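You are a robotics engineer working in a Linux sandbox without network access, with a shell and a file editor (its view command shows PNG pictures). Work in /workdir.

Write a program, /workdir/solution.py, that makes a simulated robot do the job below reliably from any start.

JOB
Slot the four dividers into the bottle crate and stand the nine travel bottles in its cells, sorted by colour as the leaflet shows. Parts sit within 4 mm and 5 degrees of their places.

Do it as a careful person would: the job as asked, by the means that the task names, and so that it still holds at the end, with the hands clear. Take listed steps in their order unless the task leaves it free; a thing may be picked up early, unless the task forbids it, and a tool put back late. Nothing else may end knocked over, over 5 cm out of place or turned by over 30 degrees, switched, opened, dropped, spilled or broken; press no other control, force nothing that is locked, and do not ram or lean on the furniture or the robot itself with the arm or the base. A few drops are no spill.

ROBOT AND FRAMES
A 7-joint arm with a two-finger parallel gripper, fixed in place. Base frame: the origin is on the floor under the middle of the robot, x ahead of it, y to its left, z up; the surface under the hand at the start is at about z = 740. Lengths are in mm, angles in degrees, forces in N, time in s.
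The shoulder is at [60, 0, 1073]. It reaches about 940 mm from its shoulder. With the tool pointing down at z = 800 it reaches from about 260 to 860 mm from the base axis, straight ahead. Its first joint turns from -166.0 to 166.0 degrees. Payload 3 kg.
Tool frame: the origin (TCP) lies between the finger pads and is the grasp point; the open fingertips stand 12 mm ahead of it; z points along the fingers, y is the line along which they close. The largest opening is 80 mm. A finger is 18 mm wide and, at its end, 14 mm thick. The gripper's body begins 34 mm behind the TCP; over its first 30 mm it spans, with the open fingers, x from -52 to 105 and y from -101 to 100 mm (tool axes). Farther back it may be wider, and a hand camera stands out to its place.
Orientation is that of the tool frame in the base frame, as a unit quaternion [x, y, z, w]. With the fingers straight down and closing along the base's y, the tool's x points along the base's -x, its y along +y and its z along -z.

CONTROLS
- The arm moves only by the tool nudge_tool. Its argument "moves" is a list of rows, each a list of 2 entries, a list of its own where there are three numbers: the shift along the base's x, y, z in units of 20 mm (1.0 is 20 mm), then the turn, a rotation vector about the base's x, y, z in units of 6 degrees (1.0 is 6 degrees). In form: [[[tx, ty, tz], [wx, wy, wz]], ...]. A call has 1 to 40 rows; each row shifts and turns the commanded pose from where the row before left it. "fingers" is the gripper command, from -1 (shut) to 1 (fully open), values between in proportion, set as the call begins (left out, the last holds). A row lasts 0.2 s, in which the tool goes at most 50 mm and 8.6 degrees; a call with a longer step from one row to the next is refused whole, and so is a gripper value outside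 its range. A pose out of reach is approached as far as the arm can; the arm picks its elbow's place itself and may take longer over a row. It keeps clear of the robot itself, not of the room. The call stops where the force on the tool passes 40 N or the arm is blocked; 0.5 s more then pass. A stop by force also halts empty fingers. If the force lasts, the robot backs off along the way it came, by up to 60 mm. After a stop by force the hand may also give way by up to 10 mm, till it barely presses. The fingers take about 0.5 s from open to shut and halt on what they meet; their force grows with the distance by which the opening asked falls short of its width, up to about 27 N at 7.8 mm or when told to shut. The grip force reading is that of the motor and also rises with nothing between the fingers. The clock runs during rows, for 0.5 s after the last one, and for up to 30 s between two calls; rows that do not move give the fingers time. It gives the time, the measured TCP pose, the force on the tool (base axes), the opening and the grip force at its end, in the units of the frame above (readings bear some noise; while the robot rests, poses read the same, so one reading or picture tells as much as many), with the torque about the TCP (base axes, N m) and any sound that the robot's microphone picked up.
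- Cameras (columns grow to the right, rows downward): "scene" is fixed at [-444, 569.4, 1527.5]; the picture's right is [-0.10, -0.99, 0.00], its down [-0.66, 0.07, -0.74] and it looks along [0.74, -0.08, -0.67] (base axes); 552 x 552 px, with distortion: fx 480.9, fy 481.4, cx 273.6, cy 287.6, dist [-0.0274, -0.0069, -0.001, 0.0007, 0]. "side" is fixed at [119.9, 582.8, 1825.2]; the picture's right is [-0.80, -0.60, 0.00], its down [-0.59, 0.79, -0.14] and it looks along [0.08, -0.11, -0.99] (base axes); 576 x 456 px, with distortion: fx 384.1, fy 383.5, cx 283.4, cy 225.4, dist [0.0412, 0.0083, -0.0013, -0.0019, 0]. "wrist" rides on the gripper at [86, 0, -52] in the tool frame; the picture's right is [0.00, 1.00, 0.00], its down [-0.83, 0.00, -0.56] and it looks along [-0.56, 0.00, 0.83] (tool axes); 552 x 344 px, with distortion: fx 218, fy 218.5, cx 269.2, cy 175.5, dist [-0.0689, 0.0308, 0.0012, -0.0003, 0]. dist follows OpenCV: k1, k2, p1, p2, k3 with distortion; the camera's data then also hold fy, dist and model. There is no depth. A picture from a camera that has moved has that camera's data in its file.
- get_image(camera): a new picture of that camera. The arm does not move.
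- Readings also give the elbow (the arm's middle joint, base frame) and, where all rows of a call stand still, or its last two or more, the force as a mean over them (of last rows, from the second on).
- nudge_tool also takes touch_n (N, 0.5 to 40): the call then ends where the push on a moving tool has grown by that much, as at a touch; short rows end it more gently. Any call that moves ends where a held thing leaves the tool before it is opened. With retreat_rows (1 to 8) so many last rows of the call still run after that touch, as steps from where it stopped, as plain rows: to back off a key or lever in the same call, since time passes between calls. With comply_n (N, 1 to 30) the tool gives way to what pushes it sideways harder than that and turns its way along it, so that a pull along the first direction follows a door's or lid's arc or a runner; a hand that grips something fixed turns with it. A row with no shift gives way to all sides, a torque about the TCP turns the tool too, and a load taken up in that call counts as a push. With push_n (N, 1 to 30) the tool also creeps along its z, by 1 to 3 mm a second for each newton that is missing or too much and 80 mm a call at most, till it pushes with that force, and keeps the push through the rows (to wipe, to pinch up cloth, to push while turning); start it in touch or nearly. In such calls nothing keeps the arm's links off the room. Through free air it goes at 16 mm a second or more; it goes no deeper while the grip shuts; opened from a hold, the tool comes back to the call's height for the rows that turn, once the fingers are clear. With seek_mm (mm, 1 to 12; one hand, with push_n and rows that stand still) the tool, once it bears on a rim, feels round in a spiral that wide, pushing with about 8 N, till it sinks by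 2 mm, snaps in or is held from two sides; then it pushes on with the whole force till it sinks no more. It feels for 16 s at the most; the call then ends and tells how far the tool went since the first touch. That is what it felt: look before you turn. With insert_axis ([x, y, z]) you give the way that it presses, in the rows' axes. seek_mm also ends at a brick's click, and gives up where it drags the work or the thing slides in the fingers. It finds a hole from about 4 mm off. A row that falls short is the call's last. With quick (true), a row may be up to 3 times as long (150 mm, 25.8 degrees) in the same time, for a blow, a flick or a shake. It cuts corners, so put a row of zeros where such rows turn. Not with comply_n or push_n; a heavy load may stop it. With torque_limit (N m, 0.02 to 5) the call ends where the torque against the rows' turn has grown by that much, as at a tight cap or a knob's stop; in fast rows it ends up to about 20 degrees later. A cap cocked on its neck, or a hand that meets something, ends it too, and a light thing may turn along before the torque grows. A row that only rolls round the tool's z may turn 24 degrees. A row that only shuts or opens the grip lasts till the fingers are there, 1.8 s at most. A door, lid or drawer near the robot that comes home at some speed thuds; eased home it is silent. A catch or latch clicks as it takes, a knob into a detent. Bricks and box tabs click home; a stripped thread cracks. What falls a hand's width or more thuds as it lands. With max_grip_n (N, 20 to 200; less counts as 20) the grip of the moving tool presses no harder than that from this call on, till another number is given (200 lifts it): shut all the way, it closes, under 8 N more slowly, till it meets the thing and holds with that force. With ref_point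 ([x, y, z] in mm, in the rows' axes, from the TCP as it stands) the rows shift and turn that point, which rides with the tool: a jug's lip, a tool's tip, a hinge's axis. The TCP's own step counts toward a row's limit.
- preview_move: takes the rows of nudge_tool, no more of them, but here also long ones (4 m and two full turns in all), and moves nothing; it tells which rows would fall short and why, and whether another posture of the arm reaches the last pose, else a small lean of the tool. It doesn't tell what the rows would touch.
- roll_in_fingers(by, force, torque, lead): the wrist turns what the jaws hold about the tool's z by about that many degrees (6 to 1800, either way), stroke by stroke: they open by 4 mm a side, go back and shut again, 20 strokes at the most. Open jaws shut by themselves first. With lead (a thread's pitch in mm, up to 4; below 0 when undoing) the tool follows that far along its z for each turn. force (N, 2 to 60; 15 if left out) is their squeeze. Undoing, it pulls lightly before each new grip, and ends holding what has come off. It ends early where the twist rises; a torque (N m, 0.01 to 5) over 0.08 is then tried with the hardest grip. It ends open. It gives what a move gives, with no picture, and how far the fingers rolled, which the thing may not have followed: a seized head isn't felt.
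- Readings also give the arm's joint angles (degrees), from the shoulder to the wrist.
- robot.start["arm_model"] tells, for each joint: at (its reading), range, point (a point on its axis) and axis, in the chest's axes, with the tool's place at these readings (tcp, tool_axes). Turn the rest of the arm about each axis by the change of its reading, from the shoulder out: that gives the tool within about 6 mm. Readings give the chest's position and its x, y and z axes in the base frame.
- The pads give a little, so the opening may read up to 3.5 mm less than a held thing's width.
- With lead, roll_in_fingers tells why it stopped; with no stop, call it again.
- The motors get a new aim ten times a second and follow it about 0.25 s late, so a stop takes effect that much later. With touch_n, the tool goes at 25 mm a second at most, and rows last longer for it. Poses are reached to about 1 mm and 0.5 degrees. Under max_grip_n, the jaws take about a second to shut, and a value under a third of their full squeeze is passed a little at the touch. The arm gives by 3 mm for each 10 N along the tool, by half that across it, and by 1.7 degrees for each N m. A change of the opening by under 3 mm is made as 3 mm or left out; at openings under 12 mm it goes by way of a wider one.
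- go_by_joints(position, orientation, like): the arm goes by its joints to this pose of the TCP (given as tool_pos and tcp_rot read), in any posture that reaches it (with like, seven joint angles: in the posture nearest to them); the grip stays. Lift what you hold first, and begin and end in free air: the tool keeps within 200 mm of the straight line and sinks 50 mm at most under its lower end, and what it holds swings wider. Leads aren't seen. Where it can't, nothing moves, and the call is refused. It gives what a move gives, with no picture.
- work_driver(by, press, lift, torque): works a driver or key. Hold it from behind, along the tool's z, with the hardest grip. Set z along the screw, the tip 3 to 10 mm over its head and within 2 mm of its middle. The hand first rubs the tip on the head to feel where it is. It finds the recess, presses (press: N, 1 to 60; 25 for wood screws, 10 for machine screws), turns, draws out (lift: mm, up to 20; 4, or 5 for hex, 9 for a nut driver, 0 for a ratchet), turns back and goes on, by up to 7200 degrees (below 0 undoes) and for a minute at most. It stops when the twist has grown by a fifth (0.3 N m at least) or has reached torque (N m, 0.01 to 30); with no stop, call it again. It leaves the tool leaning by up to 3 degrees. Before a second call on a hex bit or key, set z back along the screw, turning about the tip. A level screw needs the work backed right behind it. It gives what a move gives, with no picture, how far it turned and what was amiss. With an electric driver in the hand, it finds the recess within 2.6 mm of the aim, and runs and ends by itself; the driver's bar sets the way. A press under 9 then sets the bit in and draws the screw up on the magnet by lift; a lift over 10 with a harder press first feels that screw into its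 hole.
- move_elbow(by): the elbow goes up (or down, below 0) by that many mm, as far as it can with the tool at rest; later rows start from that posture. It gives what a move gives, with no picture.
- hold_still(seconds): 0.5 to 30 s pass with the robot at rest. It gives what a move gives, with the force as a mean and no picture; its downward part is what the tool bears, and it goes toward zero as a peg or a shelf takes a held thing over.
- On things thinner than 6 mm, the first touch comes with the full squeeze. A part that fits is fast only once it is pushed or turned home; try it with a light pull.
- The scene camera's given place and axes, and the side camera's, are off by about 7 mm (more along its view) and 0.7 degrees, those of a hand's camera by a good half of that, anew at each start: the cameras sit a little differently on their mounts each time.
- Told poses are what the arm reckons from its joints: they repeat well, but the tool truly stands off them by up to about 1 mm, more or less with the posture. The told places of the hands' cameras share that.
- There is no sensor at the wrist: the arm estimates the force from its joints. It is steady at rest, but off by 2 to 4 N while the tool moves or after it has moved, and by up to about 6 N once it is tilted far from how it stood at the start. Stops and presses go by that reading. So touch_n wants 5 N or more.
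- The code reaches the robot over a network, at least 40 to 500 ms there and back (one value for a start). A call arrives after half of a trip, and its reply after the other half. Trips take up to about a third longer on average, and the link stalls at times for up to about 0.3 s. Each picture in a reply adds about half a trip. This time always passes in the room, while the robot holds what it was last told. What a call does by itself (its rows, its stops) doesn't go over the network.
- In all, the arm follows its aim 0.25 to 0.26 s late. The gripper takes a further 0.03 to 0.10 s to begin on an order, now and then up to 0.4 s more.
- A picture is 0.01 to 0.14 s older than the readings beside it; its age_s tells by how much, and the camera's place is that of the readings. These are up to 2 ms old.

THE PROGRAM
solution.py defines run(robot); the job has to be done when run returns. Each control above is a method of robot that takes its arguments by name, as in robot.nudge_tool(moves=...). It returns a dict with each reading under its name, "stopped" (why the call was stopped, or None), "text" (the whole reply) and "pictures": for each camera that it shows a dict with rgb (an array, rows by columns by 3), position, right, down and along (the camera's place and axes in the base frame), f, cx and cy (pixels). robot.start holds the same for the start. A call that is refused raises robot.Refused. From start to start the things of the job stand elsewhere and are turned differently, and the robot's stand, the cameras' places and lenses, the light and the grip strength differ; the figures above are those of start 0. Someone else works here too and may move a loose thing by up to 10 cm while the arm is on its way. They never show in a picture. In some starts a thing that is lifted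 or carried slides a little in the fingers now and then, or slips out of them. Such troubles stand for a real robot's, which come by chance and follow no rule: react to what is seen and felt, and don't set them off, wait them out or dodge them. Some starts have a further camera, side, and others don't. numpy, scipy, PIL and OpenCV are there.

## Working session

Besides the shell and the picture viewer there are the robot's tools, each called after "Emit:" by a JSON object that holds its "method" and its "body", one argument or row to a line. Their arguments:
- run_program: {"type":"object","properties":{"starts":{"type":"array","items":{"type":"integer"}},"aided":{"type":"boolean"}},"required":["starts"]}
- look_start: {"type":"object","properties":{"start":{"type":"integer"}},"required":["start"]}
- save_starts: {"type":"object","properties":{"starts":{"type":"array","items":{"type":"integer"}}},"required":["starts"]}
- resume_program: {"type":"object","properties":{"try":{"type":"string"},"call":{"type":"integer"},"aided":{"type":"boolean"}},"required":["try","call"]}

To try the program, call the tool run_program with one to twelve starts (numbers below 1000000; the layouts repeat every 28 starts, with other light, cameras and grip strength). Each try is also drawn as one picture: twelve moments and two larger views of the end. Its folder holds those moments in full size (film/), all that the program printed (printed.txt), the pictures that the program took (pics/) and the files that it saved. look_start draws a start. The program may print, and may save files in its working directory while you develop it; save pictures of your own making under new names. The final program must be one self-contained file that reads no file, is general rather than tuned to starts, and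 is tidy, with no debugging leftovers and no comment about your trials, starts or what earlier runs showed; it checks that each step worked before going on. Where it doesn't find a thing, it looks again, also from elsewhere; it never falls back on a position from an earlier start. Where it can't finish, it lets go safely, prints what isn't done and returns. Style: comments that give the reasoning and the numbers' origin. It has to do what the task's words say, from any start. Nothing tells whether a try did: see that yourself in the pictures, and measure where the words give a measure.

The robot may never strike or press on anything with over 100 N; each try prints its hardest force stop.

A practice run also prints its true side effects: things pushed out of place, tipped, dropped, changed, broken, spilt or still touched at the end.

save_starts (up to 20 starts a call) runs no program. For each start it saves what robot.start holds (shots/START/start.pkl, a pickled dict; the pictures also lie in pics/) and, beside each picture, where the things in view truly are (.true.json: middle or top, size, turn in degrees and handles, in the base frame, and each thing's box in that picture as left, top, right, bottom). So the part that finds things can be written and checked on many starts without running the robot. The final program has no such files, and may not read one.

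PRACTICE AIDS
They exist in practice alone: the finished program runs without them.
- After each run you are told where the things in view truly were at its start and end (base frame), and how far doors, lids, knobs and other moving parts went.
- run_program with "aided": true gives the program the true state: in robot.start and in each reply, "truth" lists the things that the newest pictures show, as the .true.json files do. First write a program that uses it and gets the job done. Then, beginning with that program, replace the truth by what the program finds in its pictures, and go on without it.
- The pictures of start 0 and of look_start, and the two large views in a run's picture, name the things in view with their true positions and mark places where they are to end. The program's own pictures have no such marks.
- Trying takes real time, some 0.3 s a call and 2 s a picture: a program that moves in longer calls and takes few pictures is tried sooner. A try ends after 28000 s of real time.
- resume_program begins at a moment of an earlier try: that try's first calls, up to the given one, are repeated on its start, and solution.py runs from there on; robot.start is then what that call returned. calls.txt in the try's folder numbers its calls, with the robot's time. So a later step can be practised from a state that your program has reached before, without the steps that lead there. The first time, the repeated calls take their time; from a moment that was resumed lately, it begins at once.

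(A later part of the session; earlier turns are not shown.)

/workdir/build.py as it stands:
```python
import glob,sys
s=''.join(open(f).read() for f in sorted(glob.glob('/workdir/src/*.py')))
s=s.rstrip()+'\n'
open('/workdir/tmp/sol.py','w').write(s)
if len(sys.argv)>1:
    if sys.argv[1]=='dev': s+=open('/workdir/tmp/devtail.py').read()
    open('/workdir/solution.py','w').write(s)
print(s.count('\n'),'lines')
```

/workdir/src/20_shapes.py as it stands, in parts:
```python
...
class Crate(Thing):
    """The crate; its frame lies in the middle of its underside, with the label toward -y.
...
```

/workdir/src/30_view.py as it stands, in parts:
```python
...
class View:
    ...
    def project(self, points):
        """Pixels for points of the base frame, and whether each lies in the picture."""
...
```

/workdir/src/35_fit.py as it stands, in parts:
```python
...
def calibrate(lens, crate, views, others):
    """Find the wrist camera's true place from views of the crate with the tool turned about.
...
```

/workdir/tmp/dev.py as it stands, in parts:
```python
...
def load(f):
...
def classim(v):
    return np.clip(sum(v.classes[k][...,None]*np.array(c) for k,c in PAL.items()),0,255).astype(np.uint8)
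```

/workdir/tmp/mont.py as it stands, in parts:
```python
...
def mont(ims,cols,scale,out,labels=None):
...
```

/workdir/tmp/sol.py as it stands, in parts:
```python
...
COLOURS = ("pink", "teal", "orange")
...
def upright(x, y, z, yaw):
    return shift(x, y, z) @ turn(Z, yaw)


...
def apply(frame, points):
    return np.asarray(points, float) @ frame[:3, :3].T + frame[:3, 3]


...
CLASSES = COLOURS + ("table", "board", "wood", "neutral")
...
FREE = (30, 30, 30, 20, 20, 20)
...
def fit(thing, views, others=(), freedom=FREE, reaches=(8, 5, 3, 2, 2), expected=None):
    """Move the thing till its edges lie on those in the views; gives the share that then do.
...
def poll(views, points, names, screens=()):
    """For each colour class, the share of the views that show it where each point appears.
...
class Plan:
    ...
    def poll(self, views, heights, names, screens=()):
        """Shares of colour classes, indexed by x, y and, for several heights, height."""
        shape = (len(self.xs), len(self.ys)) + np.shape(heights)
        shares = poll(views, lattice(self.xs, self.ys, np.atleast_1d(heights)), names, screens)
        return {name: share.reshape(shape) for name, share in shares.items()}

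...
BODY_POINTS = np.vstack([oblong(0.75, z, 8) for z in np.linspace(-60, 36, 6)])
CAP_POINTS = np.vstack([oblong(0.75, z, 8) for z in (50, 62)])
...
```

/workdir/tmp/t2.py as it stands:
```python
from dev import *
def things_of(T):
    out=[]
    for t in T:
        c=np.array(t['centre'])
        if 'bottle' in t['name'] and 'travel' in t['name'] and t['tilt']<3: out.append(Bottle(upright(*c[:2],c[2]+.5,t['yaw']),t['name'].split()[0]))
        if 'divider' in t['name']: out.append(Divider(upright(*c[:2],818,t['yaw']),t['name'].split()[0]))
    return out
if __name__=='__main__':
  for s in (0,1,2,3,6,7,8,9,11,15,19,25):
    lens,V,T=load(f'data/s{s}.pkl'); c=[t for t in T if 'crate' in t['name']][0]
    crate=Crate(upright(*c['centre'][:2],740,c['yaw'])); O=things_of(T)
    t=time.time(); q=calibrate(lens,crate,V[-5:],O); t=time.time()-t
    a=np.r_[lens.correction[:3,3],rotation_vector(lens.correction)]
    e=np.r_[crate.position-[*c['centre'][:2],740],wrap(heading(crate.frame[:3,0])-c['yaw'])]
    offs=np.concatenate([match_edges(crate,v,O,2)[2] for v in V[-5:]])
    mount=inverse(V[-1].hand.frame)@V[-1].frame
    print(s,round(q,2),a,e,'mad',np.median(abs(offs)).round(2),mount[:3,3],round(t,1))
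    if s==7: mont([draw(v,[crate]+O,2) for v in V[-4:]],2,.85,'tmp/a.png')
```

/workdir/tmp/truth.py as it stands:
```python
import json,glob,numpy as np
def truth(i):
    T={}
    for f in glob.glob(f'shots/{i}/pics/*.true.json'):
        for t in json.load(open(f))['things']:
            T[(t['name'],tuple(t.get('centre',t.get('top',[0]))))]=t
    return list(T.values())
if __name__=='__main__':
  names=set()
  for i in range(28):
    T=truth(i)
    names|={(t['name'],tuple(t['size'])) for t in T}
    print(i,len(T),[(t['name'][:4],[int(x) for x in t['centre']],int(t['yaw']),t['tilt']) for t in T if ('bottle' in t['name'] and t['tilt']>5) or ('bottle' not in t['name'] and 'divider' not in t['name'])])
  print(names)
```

```bash
cd /workdir && cat tmp/xlib.py solution.py; python3 tmp/truth.py | cut -c1-420
```

```text
import numpy as np, pickle, time, os
from scipy.spatial.transform import Rotation as Rot
def down(yaw, tilt=0):
    return Rot.from_euler('z',yaw,degrees=True)*Rot.from_quat([0,1,0,0])*Rot.from_euler('y',tilt,degrees=True)
class X:
    def __init__(s,robot): s.robot=robot; s.r=robot.start; s.log=[]
    def go(s,p,R,speed=40,**kw):
        r=s.r; p0=np.array(r['tool_pos']); R0=Rot.from_quat(r['tcp_rot'])
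        d=np.array(p)-p0; w=(R*R0.inv()).as_rotvec(degrees=True)
        n=int(max(np.linalg.norm(d)/speed,np.linalg.norm(w)/8))+1
        s.rows([[list(d/n/20),list(w/n/6)]]*n,quiet=True,**kw); r=s.r
        print('go',np.round(p,1),r['tool_pos'],np.round((Rot.from_quat(r['tcp_rot'])*R.inv()).as_rotvec(degrees=True),2),r['stopped'],r['wrist_force'],r['finger_gap'],r['grasp_force'])
    def rows(s,rows,quiet=False,**kw):
        s.r=r=s.robot.nudge_tool(moves=rows,**kw)
        if not quiet: print('rows',rows[0],len(rows),r['tool_pos'],r['tcp_rot'],r['stopped'],r['wrist_force'],r['ft_torque'],r['finger_gap'],r['grasp_force'])
    def pic(s,cam='wrist'):
        r=s.robot.get_image(camera=cam); r['reading']={k:v for k,v in s.r.items() if k not in('pictures','truth')}; s.log.append(r)
        return r
    def save(s): pickle.dump(s.log,open('log.pkl','wb'))
Z=[[0,0,0],[0,0,0]]
import sys; sys.path.insert(0,'/workdir/tmp')
from xlib import *
import cv2
class Y(X):
    def __init__(s,robot):
        super().__init__(robot); s.p=np.array(s.r['tool_pos']); s.R=Rot.from_quat(s.r['tcp_rot'])
    def go(s,p,R,**kw):
        d=np.array(p)-s.p; w=(R*s.R.inv()).as_rotvec(degrees=True)
        n=int(max(np.linalg.norm(d)/45,np.linalg.norm(w)/8))+1
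        s.rows([[list(d/n/20),list(w/n/6)]]*n,quiet=True,**kw); r=s.r; s.p=np.array(p,float); s.R=R
        if r['stopped']: print('go',np.round(np.array(r['tool_pos'])-p,1),np.round((Rot.from_quat(r['tcp_rot'])*R.inv()).as_rotvec(degrees=True),2),r['stopped'],r['joint angles'])
def run(robot):
    x=Y(robot)
    p=robot.start['pictures']['scene']
    az,r=np.meshgrid(np.radians(np.arange(-160,161,2.)),np.arange(400,850,20.))
    P=np.stack([r*np.cos(az),r*np.sin(az),0*r+740],-1)
    hit=np.zeros(az.shape,bool)
    for c,p in robot.start['pictures'].items():
        if c=='wrist': continue
        q=(P-p['position'])@np.array([p['right'],p['down'],p['along']]).T
        u=q[...,0]/q[...,2]*p['f']+p['cx']; v=q[...,1]/q[...,2]*p['f']+p['cy']
        L=np.log(cv2.GaussianBlur(p['rgb'].astype(np.float32),(0,0),2)+4); m=((L[...,0]-L[...,1]<-.05)&(L[...,2]-L[...,1]<-.03)&(L[...,1]>4.2)).astype(np.float32)
        hit|=(cv2.remap(m,u.astype(np.float32),v.astype(np.float32),cv2.INTER_NEAREST)>0)&(q[...,2]>0)
    a=np.degrees(az[0][hit.sum(0)>=4]); lo,hi=a.min()+10,a.max()-10

    azs=np.linspace(lo,hi,int(np.ceil((hi-lo)/22))+1)
    a0=np.degrees(np.arctan2(x.p[1],x.p[0]))
    if abs(a0-lo)>abs(a0-hi): azs=azs[::-1]
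    x.go([x.p[0],x.p[1],1080],x.R)
    crate=None
    for rr,tilt,A in((400,15,azs),(570,22,(azs[1:]+azs[:-1])[::-1]/2)):
        for a in A:
            x.go([rr*np.cos(np.radians(a)),rr*np.sin(np.radians(a)),1070],down(a,tilt))
            r=x.pic()
            for t in r['truth']:
                if 'crate' in t['name']: crate=t
    if crate:
        c=np.array(crate['centre']); a=np.degrees(np.arctan2(c[1],c[0])); cy=crate['yaw']+90
        for yaw,tilt,z in((cy-60,0,960),(cy,25,950),(cy+90,0,960),(cy+90,25,930),(cy,0,930)):
            R=down(yaw,tilt); ax=R.apply([-.56,0,.83]); eye=np.r_[c[:2],794]-ax/-ax[2]*(z+60-794)+R.apply([-.83,0,-.56])*30
            x.go(eye-R.apply([86,0,-52]),R); x.pic()
    x.save()
0 14 [('oran', [595, 465, 765], 50, 91), ('part', [438, 322, 744], -42, 0)]
1 15 [('pink', [829, 242, 755], -51, 90), ('oran', [776, 307, 755], 136, 90), ('part', [193, 608, 751], -36, 0)]
2 15 [('teal', [364, -414, 765], 35, 91), ('part', [627, 2, 751], -166, 0)]
3 13 [('pink', [279, 411, 755], 69, 90), ('oran', [376, 450, 797], -135, 44)]
4 15 [('oran', [661, 317, 765], 38, 91), ('part', [498, 175, 744], -50, 0)]
5 15 [('oran', [679, 432, 755], -52, 90), ('part', [527, 286, 744], -45, 0)]
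6 15 [('teal', [467, -388, 790], -133, 57), ('oran', [393, -457, 796], -140, 46), ('part', [713, 86, 751], -118, 0)]
7 16 [('pink', [653, -525, 755], 77, 90), ('teal', [578, 16, 755], -5, 90), ('leaf', [844, 36, 873], -88, 0), ('part', [475, -220, 744], -90, 0)]
8 16 [('pink', [658, -153, 755], 88, 90), ('oran', [654, -76, 755], -85, 90), ('part', [435, -71, 744], -92, 0), ('leaf', [778, 243, 873], -98, 0)]
9 15 [('teal', [416, 541, 755], -160, 90), ('part', [52, 738, 751], -36, 0)]
10 14 [('part', [491, 180, 744], -45, 0)]
11 15 [('part', [750, -9, 751], -148, 0)]
12 16 [('part', [401, -77, 744], -90, 0), ('leaf', [789, 287, 873], -80, 0)]
13 16 [('part', [579, 263, 744], -39, 0), ('leaf', [598, 692, 873], -55, 0)]
14 15 [('oran', [770, 430, 765], 42, 91), ('part', [238, 663, 751], -47, 0)]
15 15 [('pink', [644, -177, 765], -172, 91), ('teal', [596, 15, 755], 97, 90), ('part', [461, 457, 751], -88, 0)]
16 15 [('pink', [705, 321, 755], -39, 90), ('teal', [488, 566, 755], -46, 90), ('oran', [628, 461, 755], -51, 90), ('oran', [381, 384, 797], -132, 43), ('part', [491, 251, 744], -45, 0)]
17 16 [('oran', [716, -215, 755], 88, 90), ('part', [488, -121, 744], -88, 0), ('leaf', [779, 223, 873], -93, 0)]
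18 14 [('pink', [249, 361, 755], 34, 90), ('teal', [464, 575, 755], -126, 90), ('part', [485, 313, 744], -48, 0)]
19 15 [('pink', [815, -178, 755], 90, 90), ('part', [614, -209, 744], -94, 0)]
20 15 [('pink', [307, 305, 755], -97, 90), ('teal', [404, 395, 792], -123, 51), ('part', [537, 273, 744], -33, 0)]
21 15 [('teal', [633, 452, 755], 136, 90), ('part', [552, 237, 744], -42, 0)]
22 15 [('teal', [721, 78, 755], 2, 90), ('part', [570, -119, 744], -90, 0)]
23 16 [('part', [440, 386, 751], -77, 0), ('leaf', [762, -35, 873], -88, 0)]
24 16 [('part', [494, 508, 751], -105, 0), ('leaf', [845, 196, 873], -88, 0)]
25 14 [('pink', [734, 395, 765], 46, 91), ('teal', [595, 504, 758], -45, 87), ('part', [530, 293, 744], -46, 0)]
26 14 [('pink', [820, 250, 755], -64, 90)]
27 15 [('part', [556, 583, 751], -83, 0)]
{('leaflet', (420.0, 193.0, 265.0)), ('pink travel bottle', (52.0, 30.0, 133.0)), ('long divider', (188.0, 3.0, 70.0)), ('parts board', (256.0, 256.0, 22.0)), ('parts board', (256.0, 256.0, 8.0)), ('bottle crate', (202.0, 139.0, 54.0)), ('short divider', (125.0, 3.0, 70.0)), ('teal travel bottle', (52.0, 30.0, 133.0)), ('orange travel bottle', (52.0, 30.0, 133.0))}
```

View /workdir/start0/pics/000_scene.png

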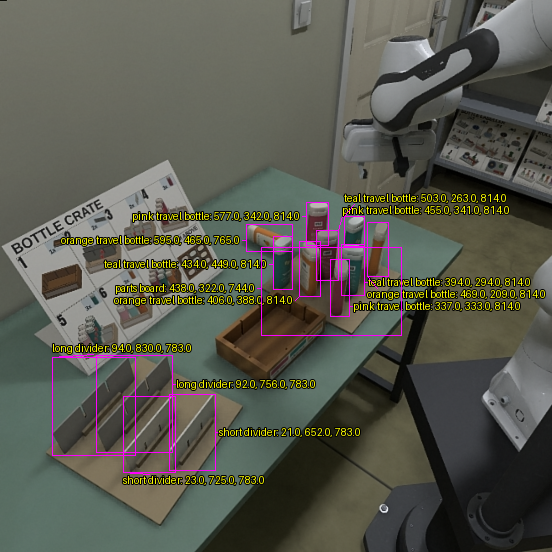

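```bash
cd /workdir && python3 - <<'E'
import pickle,numpy as np,sys
sys.path.insert(0,'tmp')
from truth import truth
for s in (0,5):
    st=pickle.load(open(f'shots/{s}/start.pkl','rb'))
    print({k:v for k,v in st.items() if k not in('pictures','text','truth')})
for i in range(28):
    st=pickle.load(open(f'shots/{i}/start.pkl','rb')); c=np.array(st['chest position']); sh=c[:2]+[60,0]
    T=truth(i); o=[]
    for t in T:
        if 'divider' in t['name'] or 'crate' in t['name']:
            d=np.array(t['centre'][:2])-sh; az=np.degrees(np.arctan2(d[1],d[0]))
            o.append('%s r%d a%d y%d'%(t['name'][0],np.hypot(*d),az,(t['yaw']-az+90)%180-90))
    b=[int(np.hypot(*(np.array(t['centre'][:2])-sh))) for t in T if 'travel' in t['name']]
    print(i,c,sorted(o),min(b),max(b))
E
```

```text
{'stopped': None, 't': 0.0, 'tool_pos': [513.5, 211.9, 1000.7], 'tcp_rot': [0.0, 1.0, 0.0, 0.0], 'wrist_force': [0.0, 0.0, 0.0], 'ft_torque': [0.0, 0.0, 0.0], 'finger_gap': 79.9, 'grasp_force': 0.0, 'joint angles': [24.9, -3.0, 0.2, 133.2, 0.0, 49.7, 25.0], 'elbow': [119.9, 27.9, 1393.1], 'chest position': [0.0, 0.0, 1072.9], 'chest axes': [[1.0, 0.0, 0.0], [0.0, 1.0, 0.0], [0.0, 0.0, 1.0]], 'arm_model': {'at': [24.85, -2.96, 0.19, 133.23, 0.01, 49.69, 25.05], 'range': [[-164.0, 164.0], [-99.0, 99.0], [-164.0, 164.0], [6.0, 174.0], [-164.0, 164.0], [-33.0, 179.0], [-209.0, 119.0]], 'point': [[60.0, 0.0, 0.0], [60.0, 0.0, 0.0], [45.2, -6.9, 315.6], [119.8, 28.0, 319.8], [433.6, 174.6, 134.6], [433.6, 174.6, 134.6], [513.4, 211.8, 27.6]], 'axis': [[0.0, 0.0, 1.0], [-0.4203, 0.9074, 0.0], [-0.0469, -0.0217, 0.9987], [-0.4233, 0.906, -0.0002], [0.6914, 0.3229, -0.6464], [-0.4232, 0.9061, -0.0001], [0.0006, 0.0002, -1.0]], 'slides': [False, False, False, False, False, False, False], 'tcp':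 [513.5, 211.8, -72.4], 'tool_axes': [[-1.0, 0.0003, -0.0006], [0.0003, 1.0, 0.0002], [0.0006, 0.0002, -1.0]]}}
{'stopped': None, 't': 0.0, 'tool_pos': [353.8, 402.3, 1033.5], 'tcp_rot': [-0.001, 1.0, -0.001, -0.001], 'wrist_force': [0.0, 0.0, 0.0], 'ft_torque': [0.0, 0.0, 0.0], 'finger_gap': 80.1, 'grasp_force': 0.1, 'joint angles': [53.6, -5.9, 0.3, 131.3, 0.0, 54.8, 53.8], 'elbow': [89.1, 40.1, 1396.0], 'chest position': [0.1, 0.1, 1073.0], 'chest axes': [[1.0, 0.0, 0.0], [0.0, 1.0, 0.0], [0.0, 0.0, 1.0]], 'arm_model': {'at': [53.55, -5.88, 0.3, 131.26, 0.01, 54.76, 53.79], 'range': [[-164.0, 164.0], [-99.0, 99.0], [-164.0, 164.0], [6.0, 174.0], [-164.0, 164.0], [-33.0, 179.0], [-209.0, 119.0]], 'point': [[60.0, 0.0, 0.0], [60.0, 0.0, 0.0], [40.8, -26.0, 314.3], [89.2, 40.2, 322.8], [302.1, 331.6, 167.7], [302.1, 331.6, 167.7], [353.9, 402.4, 60.5]], 'axis': [[0.0, 0.0, 1.0], [-0.8044, 0.5941, 0.0], [-0.0608, -0.0824, 0.9947], [-0.8075, 0.5899, -0.0005], [0.4812, 0.6582, -0.579], [-0.8074, 0.59, -0.0004], [-0.0011, -0.0022, -1.0]], 'slides': [False, False, False, False, False, False, False], 'tcp': [353.8, 402.2, -39.5], 'tool_axes': [[-1.0, -0.0009, 0.0011], [-0.0009, 1.0, -0.0022], [-0.0011, -0.0022, -1.0]]}}
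0 [   0.     0.  1072.9] ['l r756 a87 y58', 'l r830 a87 y58', 's r653 a93 y52', 's r725 a92 y53'] 433 708
1 [2.0000e-01 0.0000e+00 1.0731e+03] ['b r486 a52 y82', 'l r645 a74 y69', 'l r717 a76 y67', 's r528 a79 y64', 's r601 a80 y63'] 437 805
2 [  -0.     0.  1072.9] ['b r383 a-40 y85', 'l r557 a-3 y17', 'l r615 a-7 y21', 's r532 a9 y4', 's r580 a3 y10'] 316 624
3 [-1.000e-01  0.000e+00  1.073e+03] ['l r786 a83 y27', 'l r851 a81 y29', 's r736 a92 y18', 's r796 a88 y22'] 465 740
4 [-0.000e+00  1.000e-01  1.073e+03] ['b r446 a59 y75', 'l r607 a85 y48', 'l r680 a84 y49', 's r519 a94 y39', 's r589 a92 y41'] 361 679
5 [1.000e-01 1.000e-01 1.073e+03] ['b r556 a61 y73', 'l r729 a82 y69', 'l r801 a84 y67', 's r612 a87 y64', 's r685 a88 y63'] 411 754
6 [   0.    0. 1073.] ['b r421 a-20 y65', 'l r675 a4 y57', 'l r749 a4 y57', 's r572 a11 y50', 's r645 a10 y51'] 307 565
7 [ 0.0000e+00 -1.0000e-01  1.0729e+03] ['b r420 a9 y80', 'l r623 a42 y40', 'l r695 a40 y42', 's r549 a52 y30', 's r616 a49 y33'] 366 791
8 [  -0.    -0.  1072.9] ['b r426 a31 y58', 'l r701 a51 y49', 'l r774 a50 y50', 's r610 a58 y42', 's r682 a57 y43'] 254 617
9 [1.0000e-01 0.0000e+00 1.0731e+03] ['b r526 a68 y66', 'l r754 a87 y56', 'l r827 a87 y56', 's r652 a94 y49', 's r725 a93 y50'] 386 683
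10 [   0.     0.  1073.1] ['l r638 a84 y51', 'l r711 a84 y51', 's r544 a93 y42', 's r617 a91 y44'] 329 609
11 [ 0.0000e+00 -1.0000e-01  1.0729e+03] ['b r498 a-30 y75', 'l r692 a-3 y35', 'l r762 a-5 y37', 's r626 a5 y26', 's r691 a2 y29'] 422 641
12 [-0.0000e+00 -1.0000e-01  1.0729e+03] ['b r426 a31 y58', 'l r618 a51 y44', 'l r690 a49 y46', 's r536 a60 y35', 's r605 a57 y38'] 239 541
13 [1.0000e-01 1.0000e-01 1.0729e+03] ['b r544 a56 y78', 'l r737 a78 y61', 'l r811 a79 y60', 's r628 a84 y55', 's r703 a84 y55'] 454 713
14 [ 2.000e-01 -1.000e-01  1.073e+03] ['b r585 a51 y83', 'l r704 a72 y60', 'l r779 a72 y60', 's r598 a78 y54', 's r671 a77 y55'] 525 829
15 [  -0.   -0. 1073.] ['b r402 a24 y65', 'l r618 a45 y46', 'l r690 a44 y47', 's r531 a54 y37', 's r602 a52 y39'] 240 610
16 [  -0.    -0.  1073.1] ['b r508 a63 y71', 'l r743 a88 y63', 'l r816 a89 y62', 's r631 a93 y58', 's r705 a93 y58'] 422 731
17 [   0.    0. 1073.] ['b r448 a22 y67', 'l r674 a47 y39', 'l r744 a45 y41', 's r600 a56 y30', 's r667 a53 y33'] 332 690
18 [ 1.0000e-01 -1.0000e-01  1.0731e+03] ['l r719 a83 y53', 'l r793 a83 y53', 's r623 a90 y46', 's r695 a89 y47'] 407 702
19 [-0.000e+00  3.000e-01  1.073e+03] ['b r569 a7 y82', 'l r721 a32 y51', 'l r794 a31 y52', 's r626 a39 y44', 's r699 a37 y46'] 493 775
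20 [-1.0000e-01  0.0000e+00  1.0729e+03] ['b r509 a63 y71', 'l r729 a87 y32', 'l r797 a85 y34', 's r671 a96 y23', 's r733 a93 y26'] 392 657
21 [1.0000e-01 0.0000e+00 1.0728e+03] ['b r544 a56 y78', 'l r759 a80 y70', 'l r831 a81 y69', 's r642 a84 y66', 's r715 a85 y65'] 447 729
22 [0.0000e+00 1.0000e-01 1.0729e+03] ['b r542 a18 y71', 'l r736 a37 y73', 'l r806 a39 y71', 's r615 a41 y69', 's r687 a42 y68'] 400 705
23 [ 1.0000e-01 -1.0000e-01  1.0729e+03] ['b r371 a10 y79', 'l r559 a41 y61', 'l r632 a42 y60', 's r452 a49 y53', 's r526 a49 y53'] 295 554
24 [-1.0000e-01 -0.0000e+00  1.0729e+03] ['b r469 a27 y62', 'l r664 a46 y28', 'l r731 a43 y31', 's r614 a56 y18', 's r673 a52 y22'] 338 598
25 [-0.000e+00  1.000e-01  1.073e+03] ['l r783 a81 y76', 'l r854 a83 y74', 's r662 a84 y73', 's r733 a86 y71'] 432 781
26 [-1.000e-01 -1.000e-01  1.073e+03] ['b r544 a56 y78', 'l r758 a79 y83', 'l r825 a81 y81', 's r633 a80 y82', 's r700 a82 y80'] 438 800
27 [0.0000e+00 3.0000e-01 1.0731e+03] ['b r514 a25 y64', 'l r776 a46 y50', 'l r849 a46 y50', 's r684 a53 y43', 's r756 a52 y44'] 359 592
```

```bash
cd /workdir && python3 build.py && cat tmp/mont.py && python3 - <<'E'
import sys; sys.path.insert(0,'tmp')
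from dev import *
ims=[]
for s,ids in ((8,(4,6)),(0,(0,1))):
    lens,V,T=load(f'data/s{s}.pkl')
    O=[t for t in T if 'orange' in t['name']]
    P=np.array([t['centre'] for t in O])
    sc=[(v.project(P)[1].sum()-np.linalg.norm(v.project(P)[0]-[276,150],axis=1).mean()/300,i) for i,v in enumerate(V[:-5])]
    for _,i in sorted(sc)[-2:]:
        ims+=[V[i].raw[:,:,::-1],classim(V[i])]
mont(ims,2,1.5,'tmp/a.png')
E
```

```text
835 lines
import sys,pickle,cv2,numpy as np
def mont(ims,cols,scale,out,labels=None):
    H=max(i.shape[0] for i in ims);W=max(i.shape[1] for i in ims)
    o=[]
    for k,i in enumerate(ims):
        b=np.zeros((H,W,3),np.uint8);b[:i.shape[0],:i.shape[1]]=i
        b=cv2.resize(b,None,fx=scale,fy=scale,interpolation=cv2.INTER_CUBIC if scale>1 else cv2.INTER_AREA)
        cv2.putText(b,str(labels[k] if labels else k),(4,20),0,.7,(0,255,255),2);o.append(b)
    while len(o)%cols:o.append(o[0]*0)
    cv2.imwrite(out,np.vstack([np.hstack(o[k:k+cols]) for k in range(0,len(o),cols)]))
if __name__=='__main__':
    log=pickle.load(open(sys.argv[1],'rb'))
    ids=list(map(int,sys.argv[2].split(',')))
    mont([list(log[i]['pictures'].values())[0]['rgb'][:,:,::-1] for i in ids],int(sys.argv[3]),float(sys.argv[4]),'tmp/a.png',ids)
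```

View /workdir/tmp/a.png

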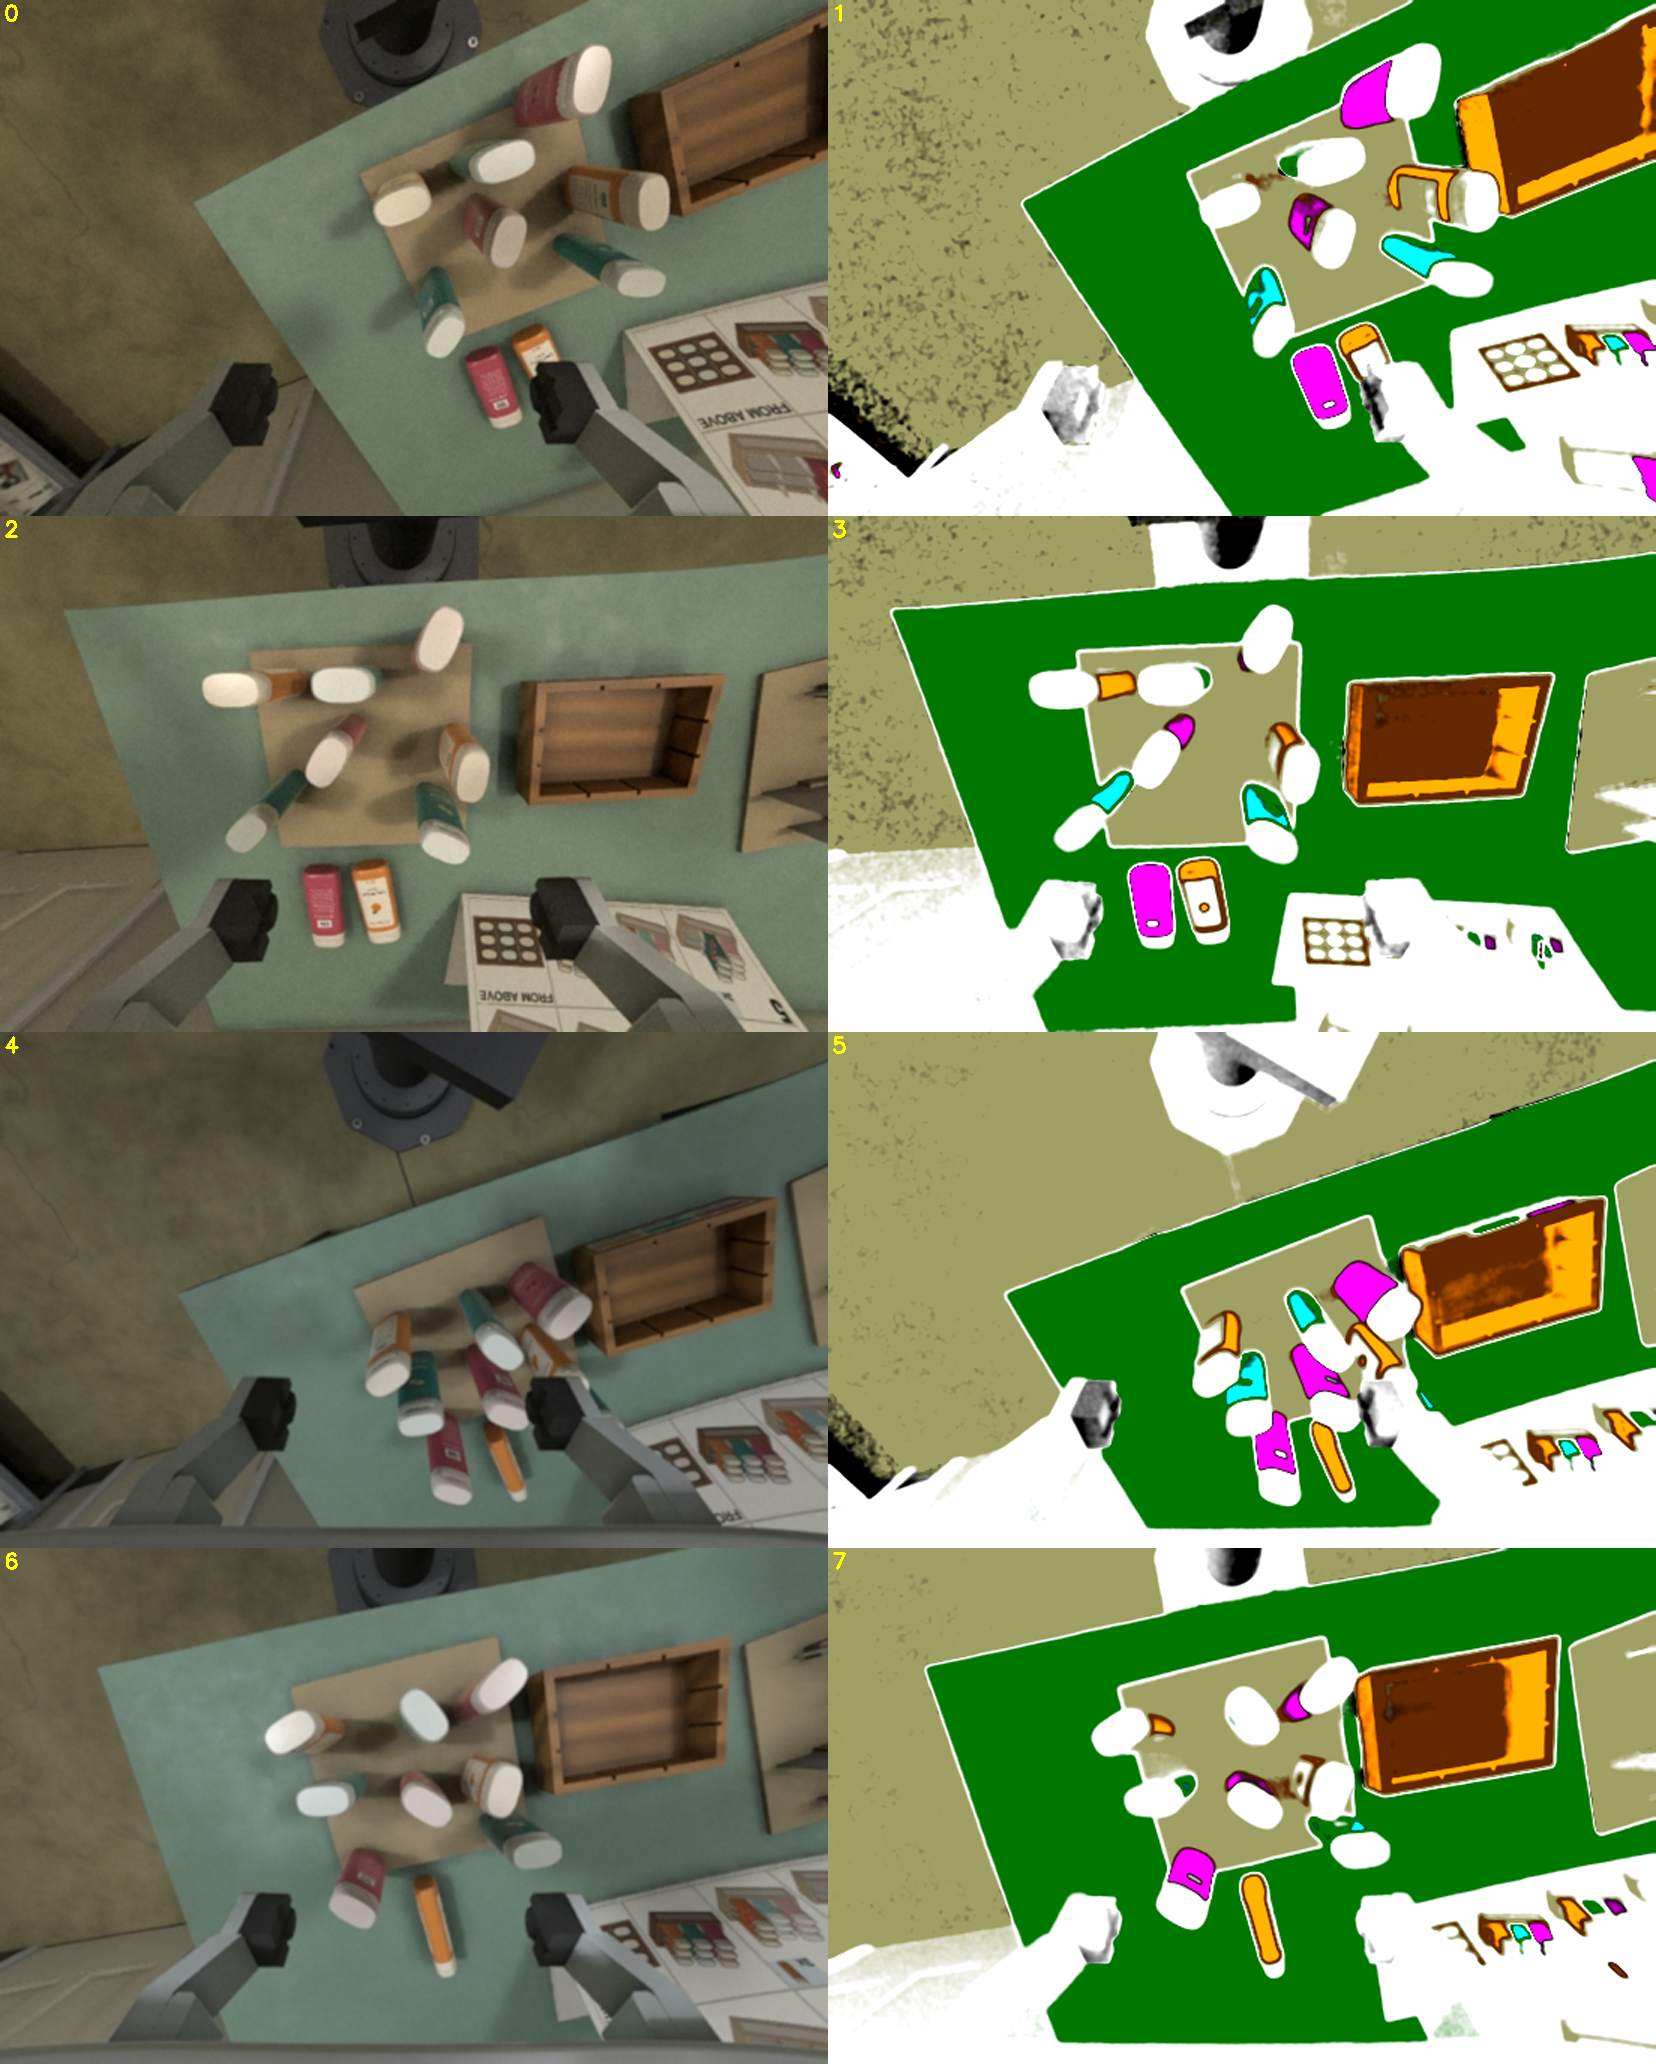

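```bash
cd /workdir && cat > tmp/t6.py <<'E'
from dev import *
from t2 import things_of
rows={c:[] for c in COLOURS}
for s in (0,1,2,3,6,7,8,9,11,15,19,25):
    lens,V,T=load(f'data/s{s}.pkl'); c=[t for t in T if 'crate' in t['name']][0]
    crate=Crate(upright(*c['centre'][:2],740,c['yaw'])); O=things_of(T)
    calibrate(lens,crate,V[-5:],O)
    for b in O:
        if isinstance(b,Bottle):
            sh=fit(b,V,O+[crate],FREE,(3,2))
            S=poll(V,apply(b.frame,np.vstack([BODY_POINTS,CAP_POINTS])),CLASSES,[crate]+[o for o in O if o is not b])
            n=len(BODY_POINTS)
            rows[b.colour].append([S[k][:n].mean() for k in CLASSES]+[S['neutral'][n:].mean(),sh])
print(CLASSES,'cap','share')
for c in COLOURS:
    a=np.array(rows[c]); print(c,len(a)); print(a.min(0));print(np.median(a,0));print(a.max(0))
E
cd tmp; cd ..; OMP_NUM_THREADS=1 python3 tmp/t6.py
```

```text
('pink', 'teal', 'orange', 'table', 'board', 'wood', 'neutral') cap share
pink 29
[0.57 0.   0.   0.   0.   0.   0.08 0.92 0.75]
[0.68 0.   0.   0.   0.02 0.   0.22 0.94 0.9 ]
[0.84 0.   0.02 0.   0.04 0.03 0.33 0.97 0.98]
teal 30
[0.   0.2  0.   0.08 0.   0.   0.11 0.9  0.7 ]
[0.   0.43 0.   0.2  0.   0.   0.28 0.95 0.88]
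[0.01 0.74 0.   0.34 0.01 0.   0.47 0.97 0.96]
orange 31
[0.   0.   0.12 0.   0.08 0.27 0.21 0.85 0.71]
[0.   0.   0.25 0.   0.2  0.43 0.35 0.93 0.85]
[0.02 0.   0.44 0.01 0.29 0.57 0.51 0.96 0.95]
```

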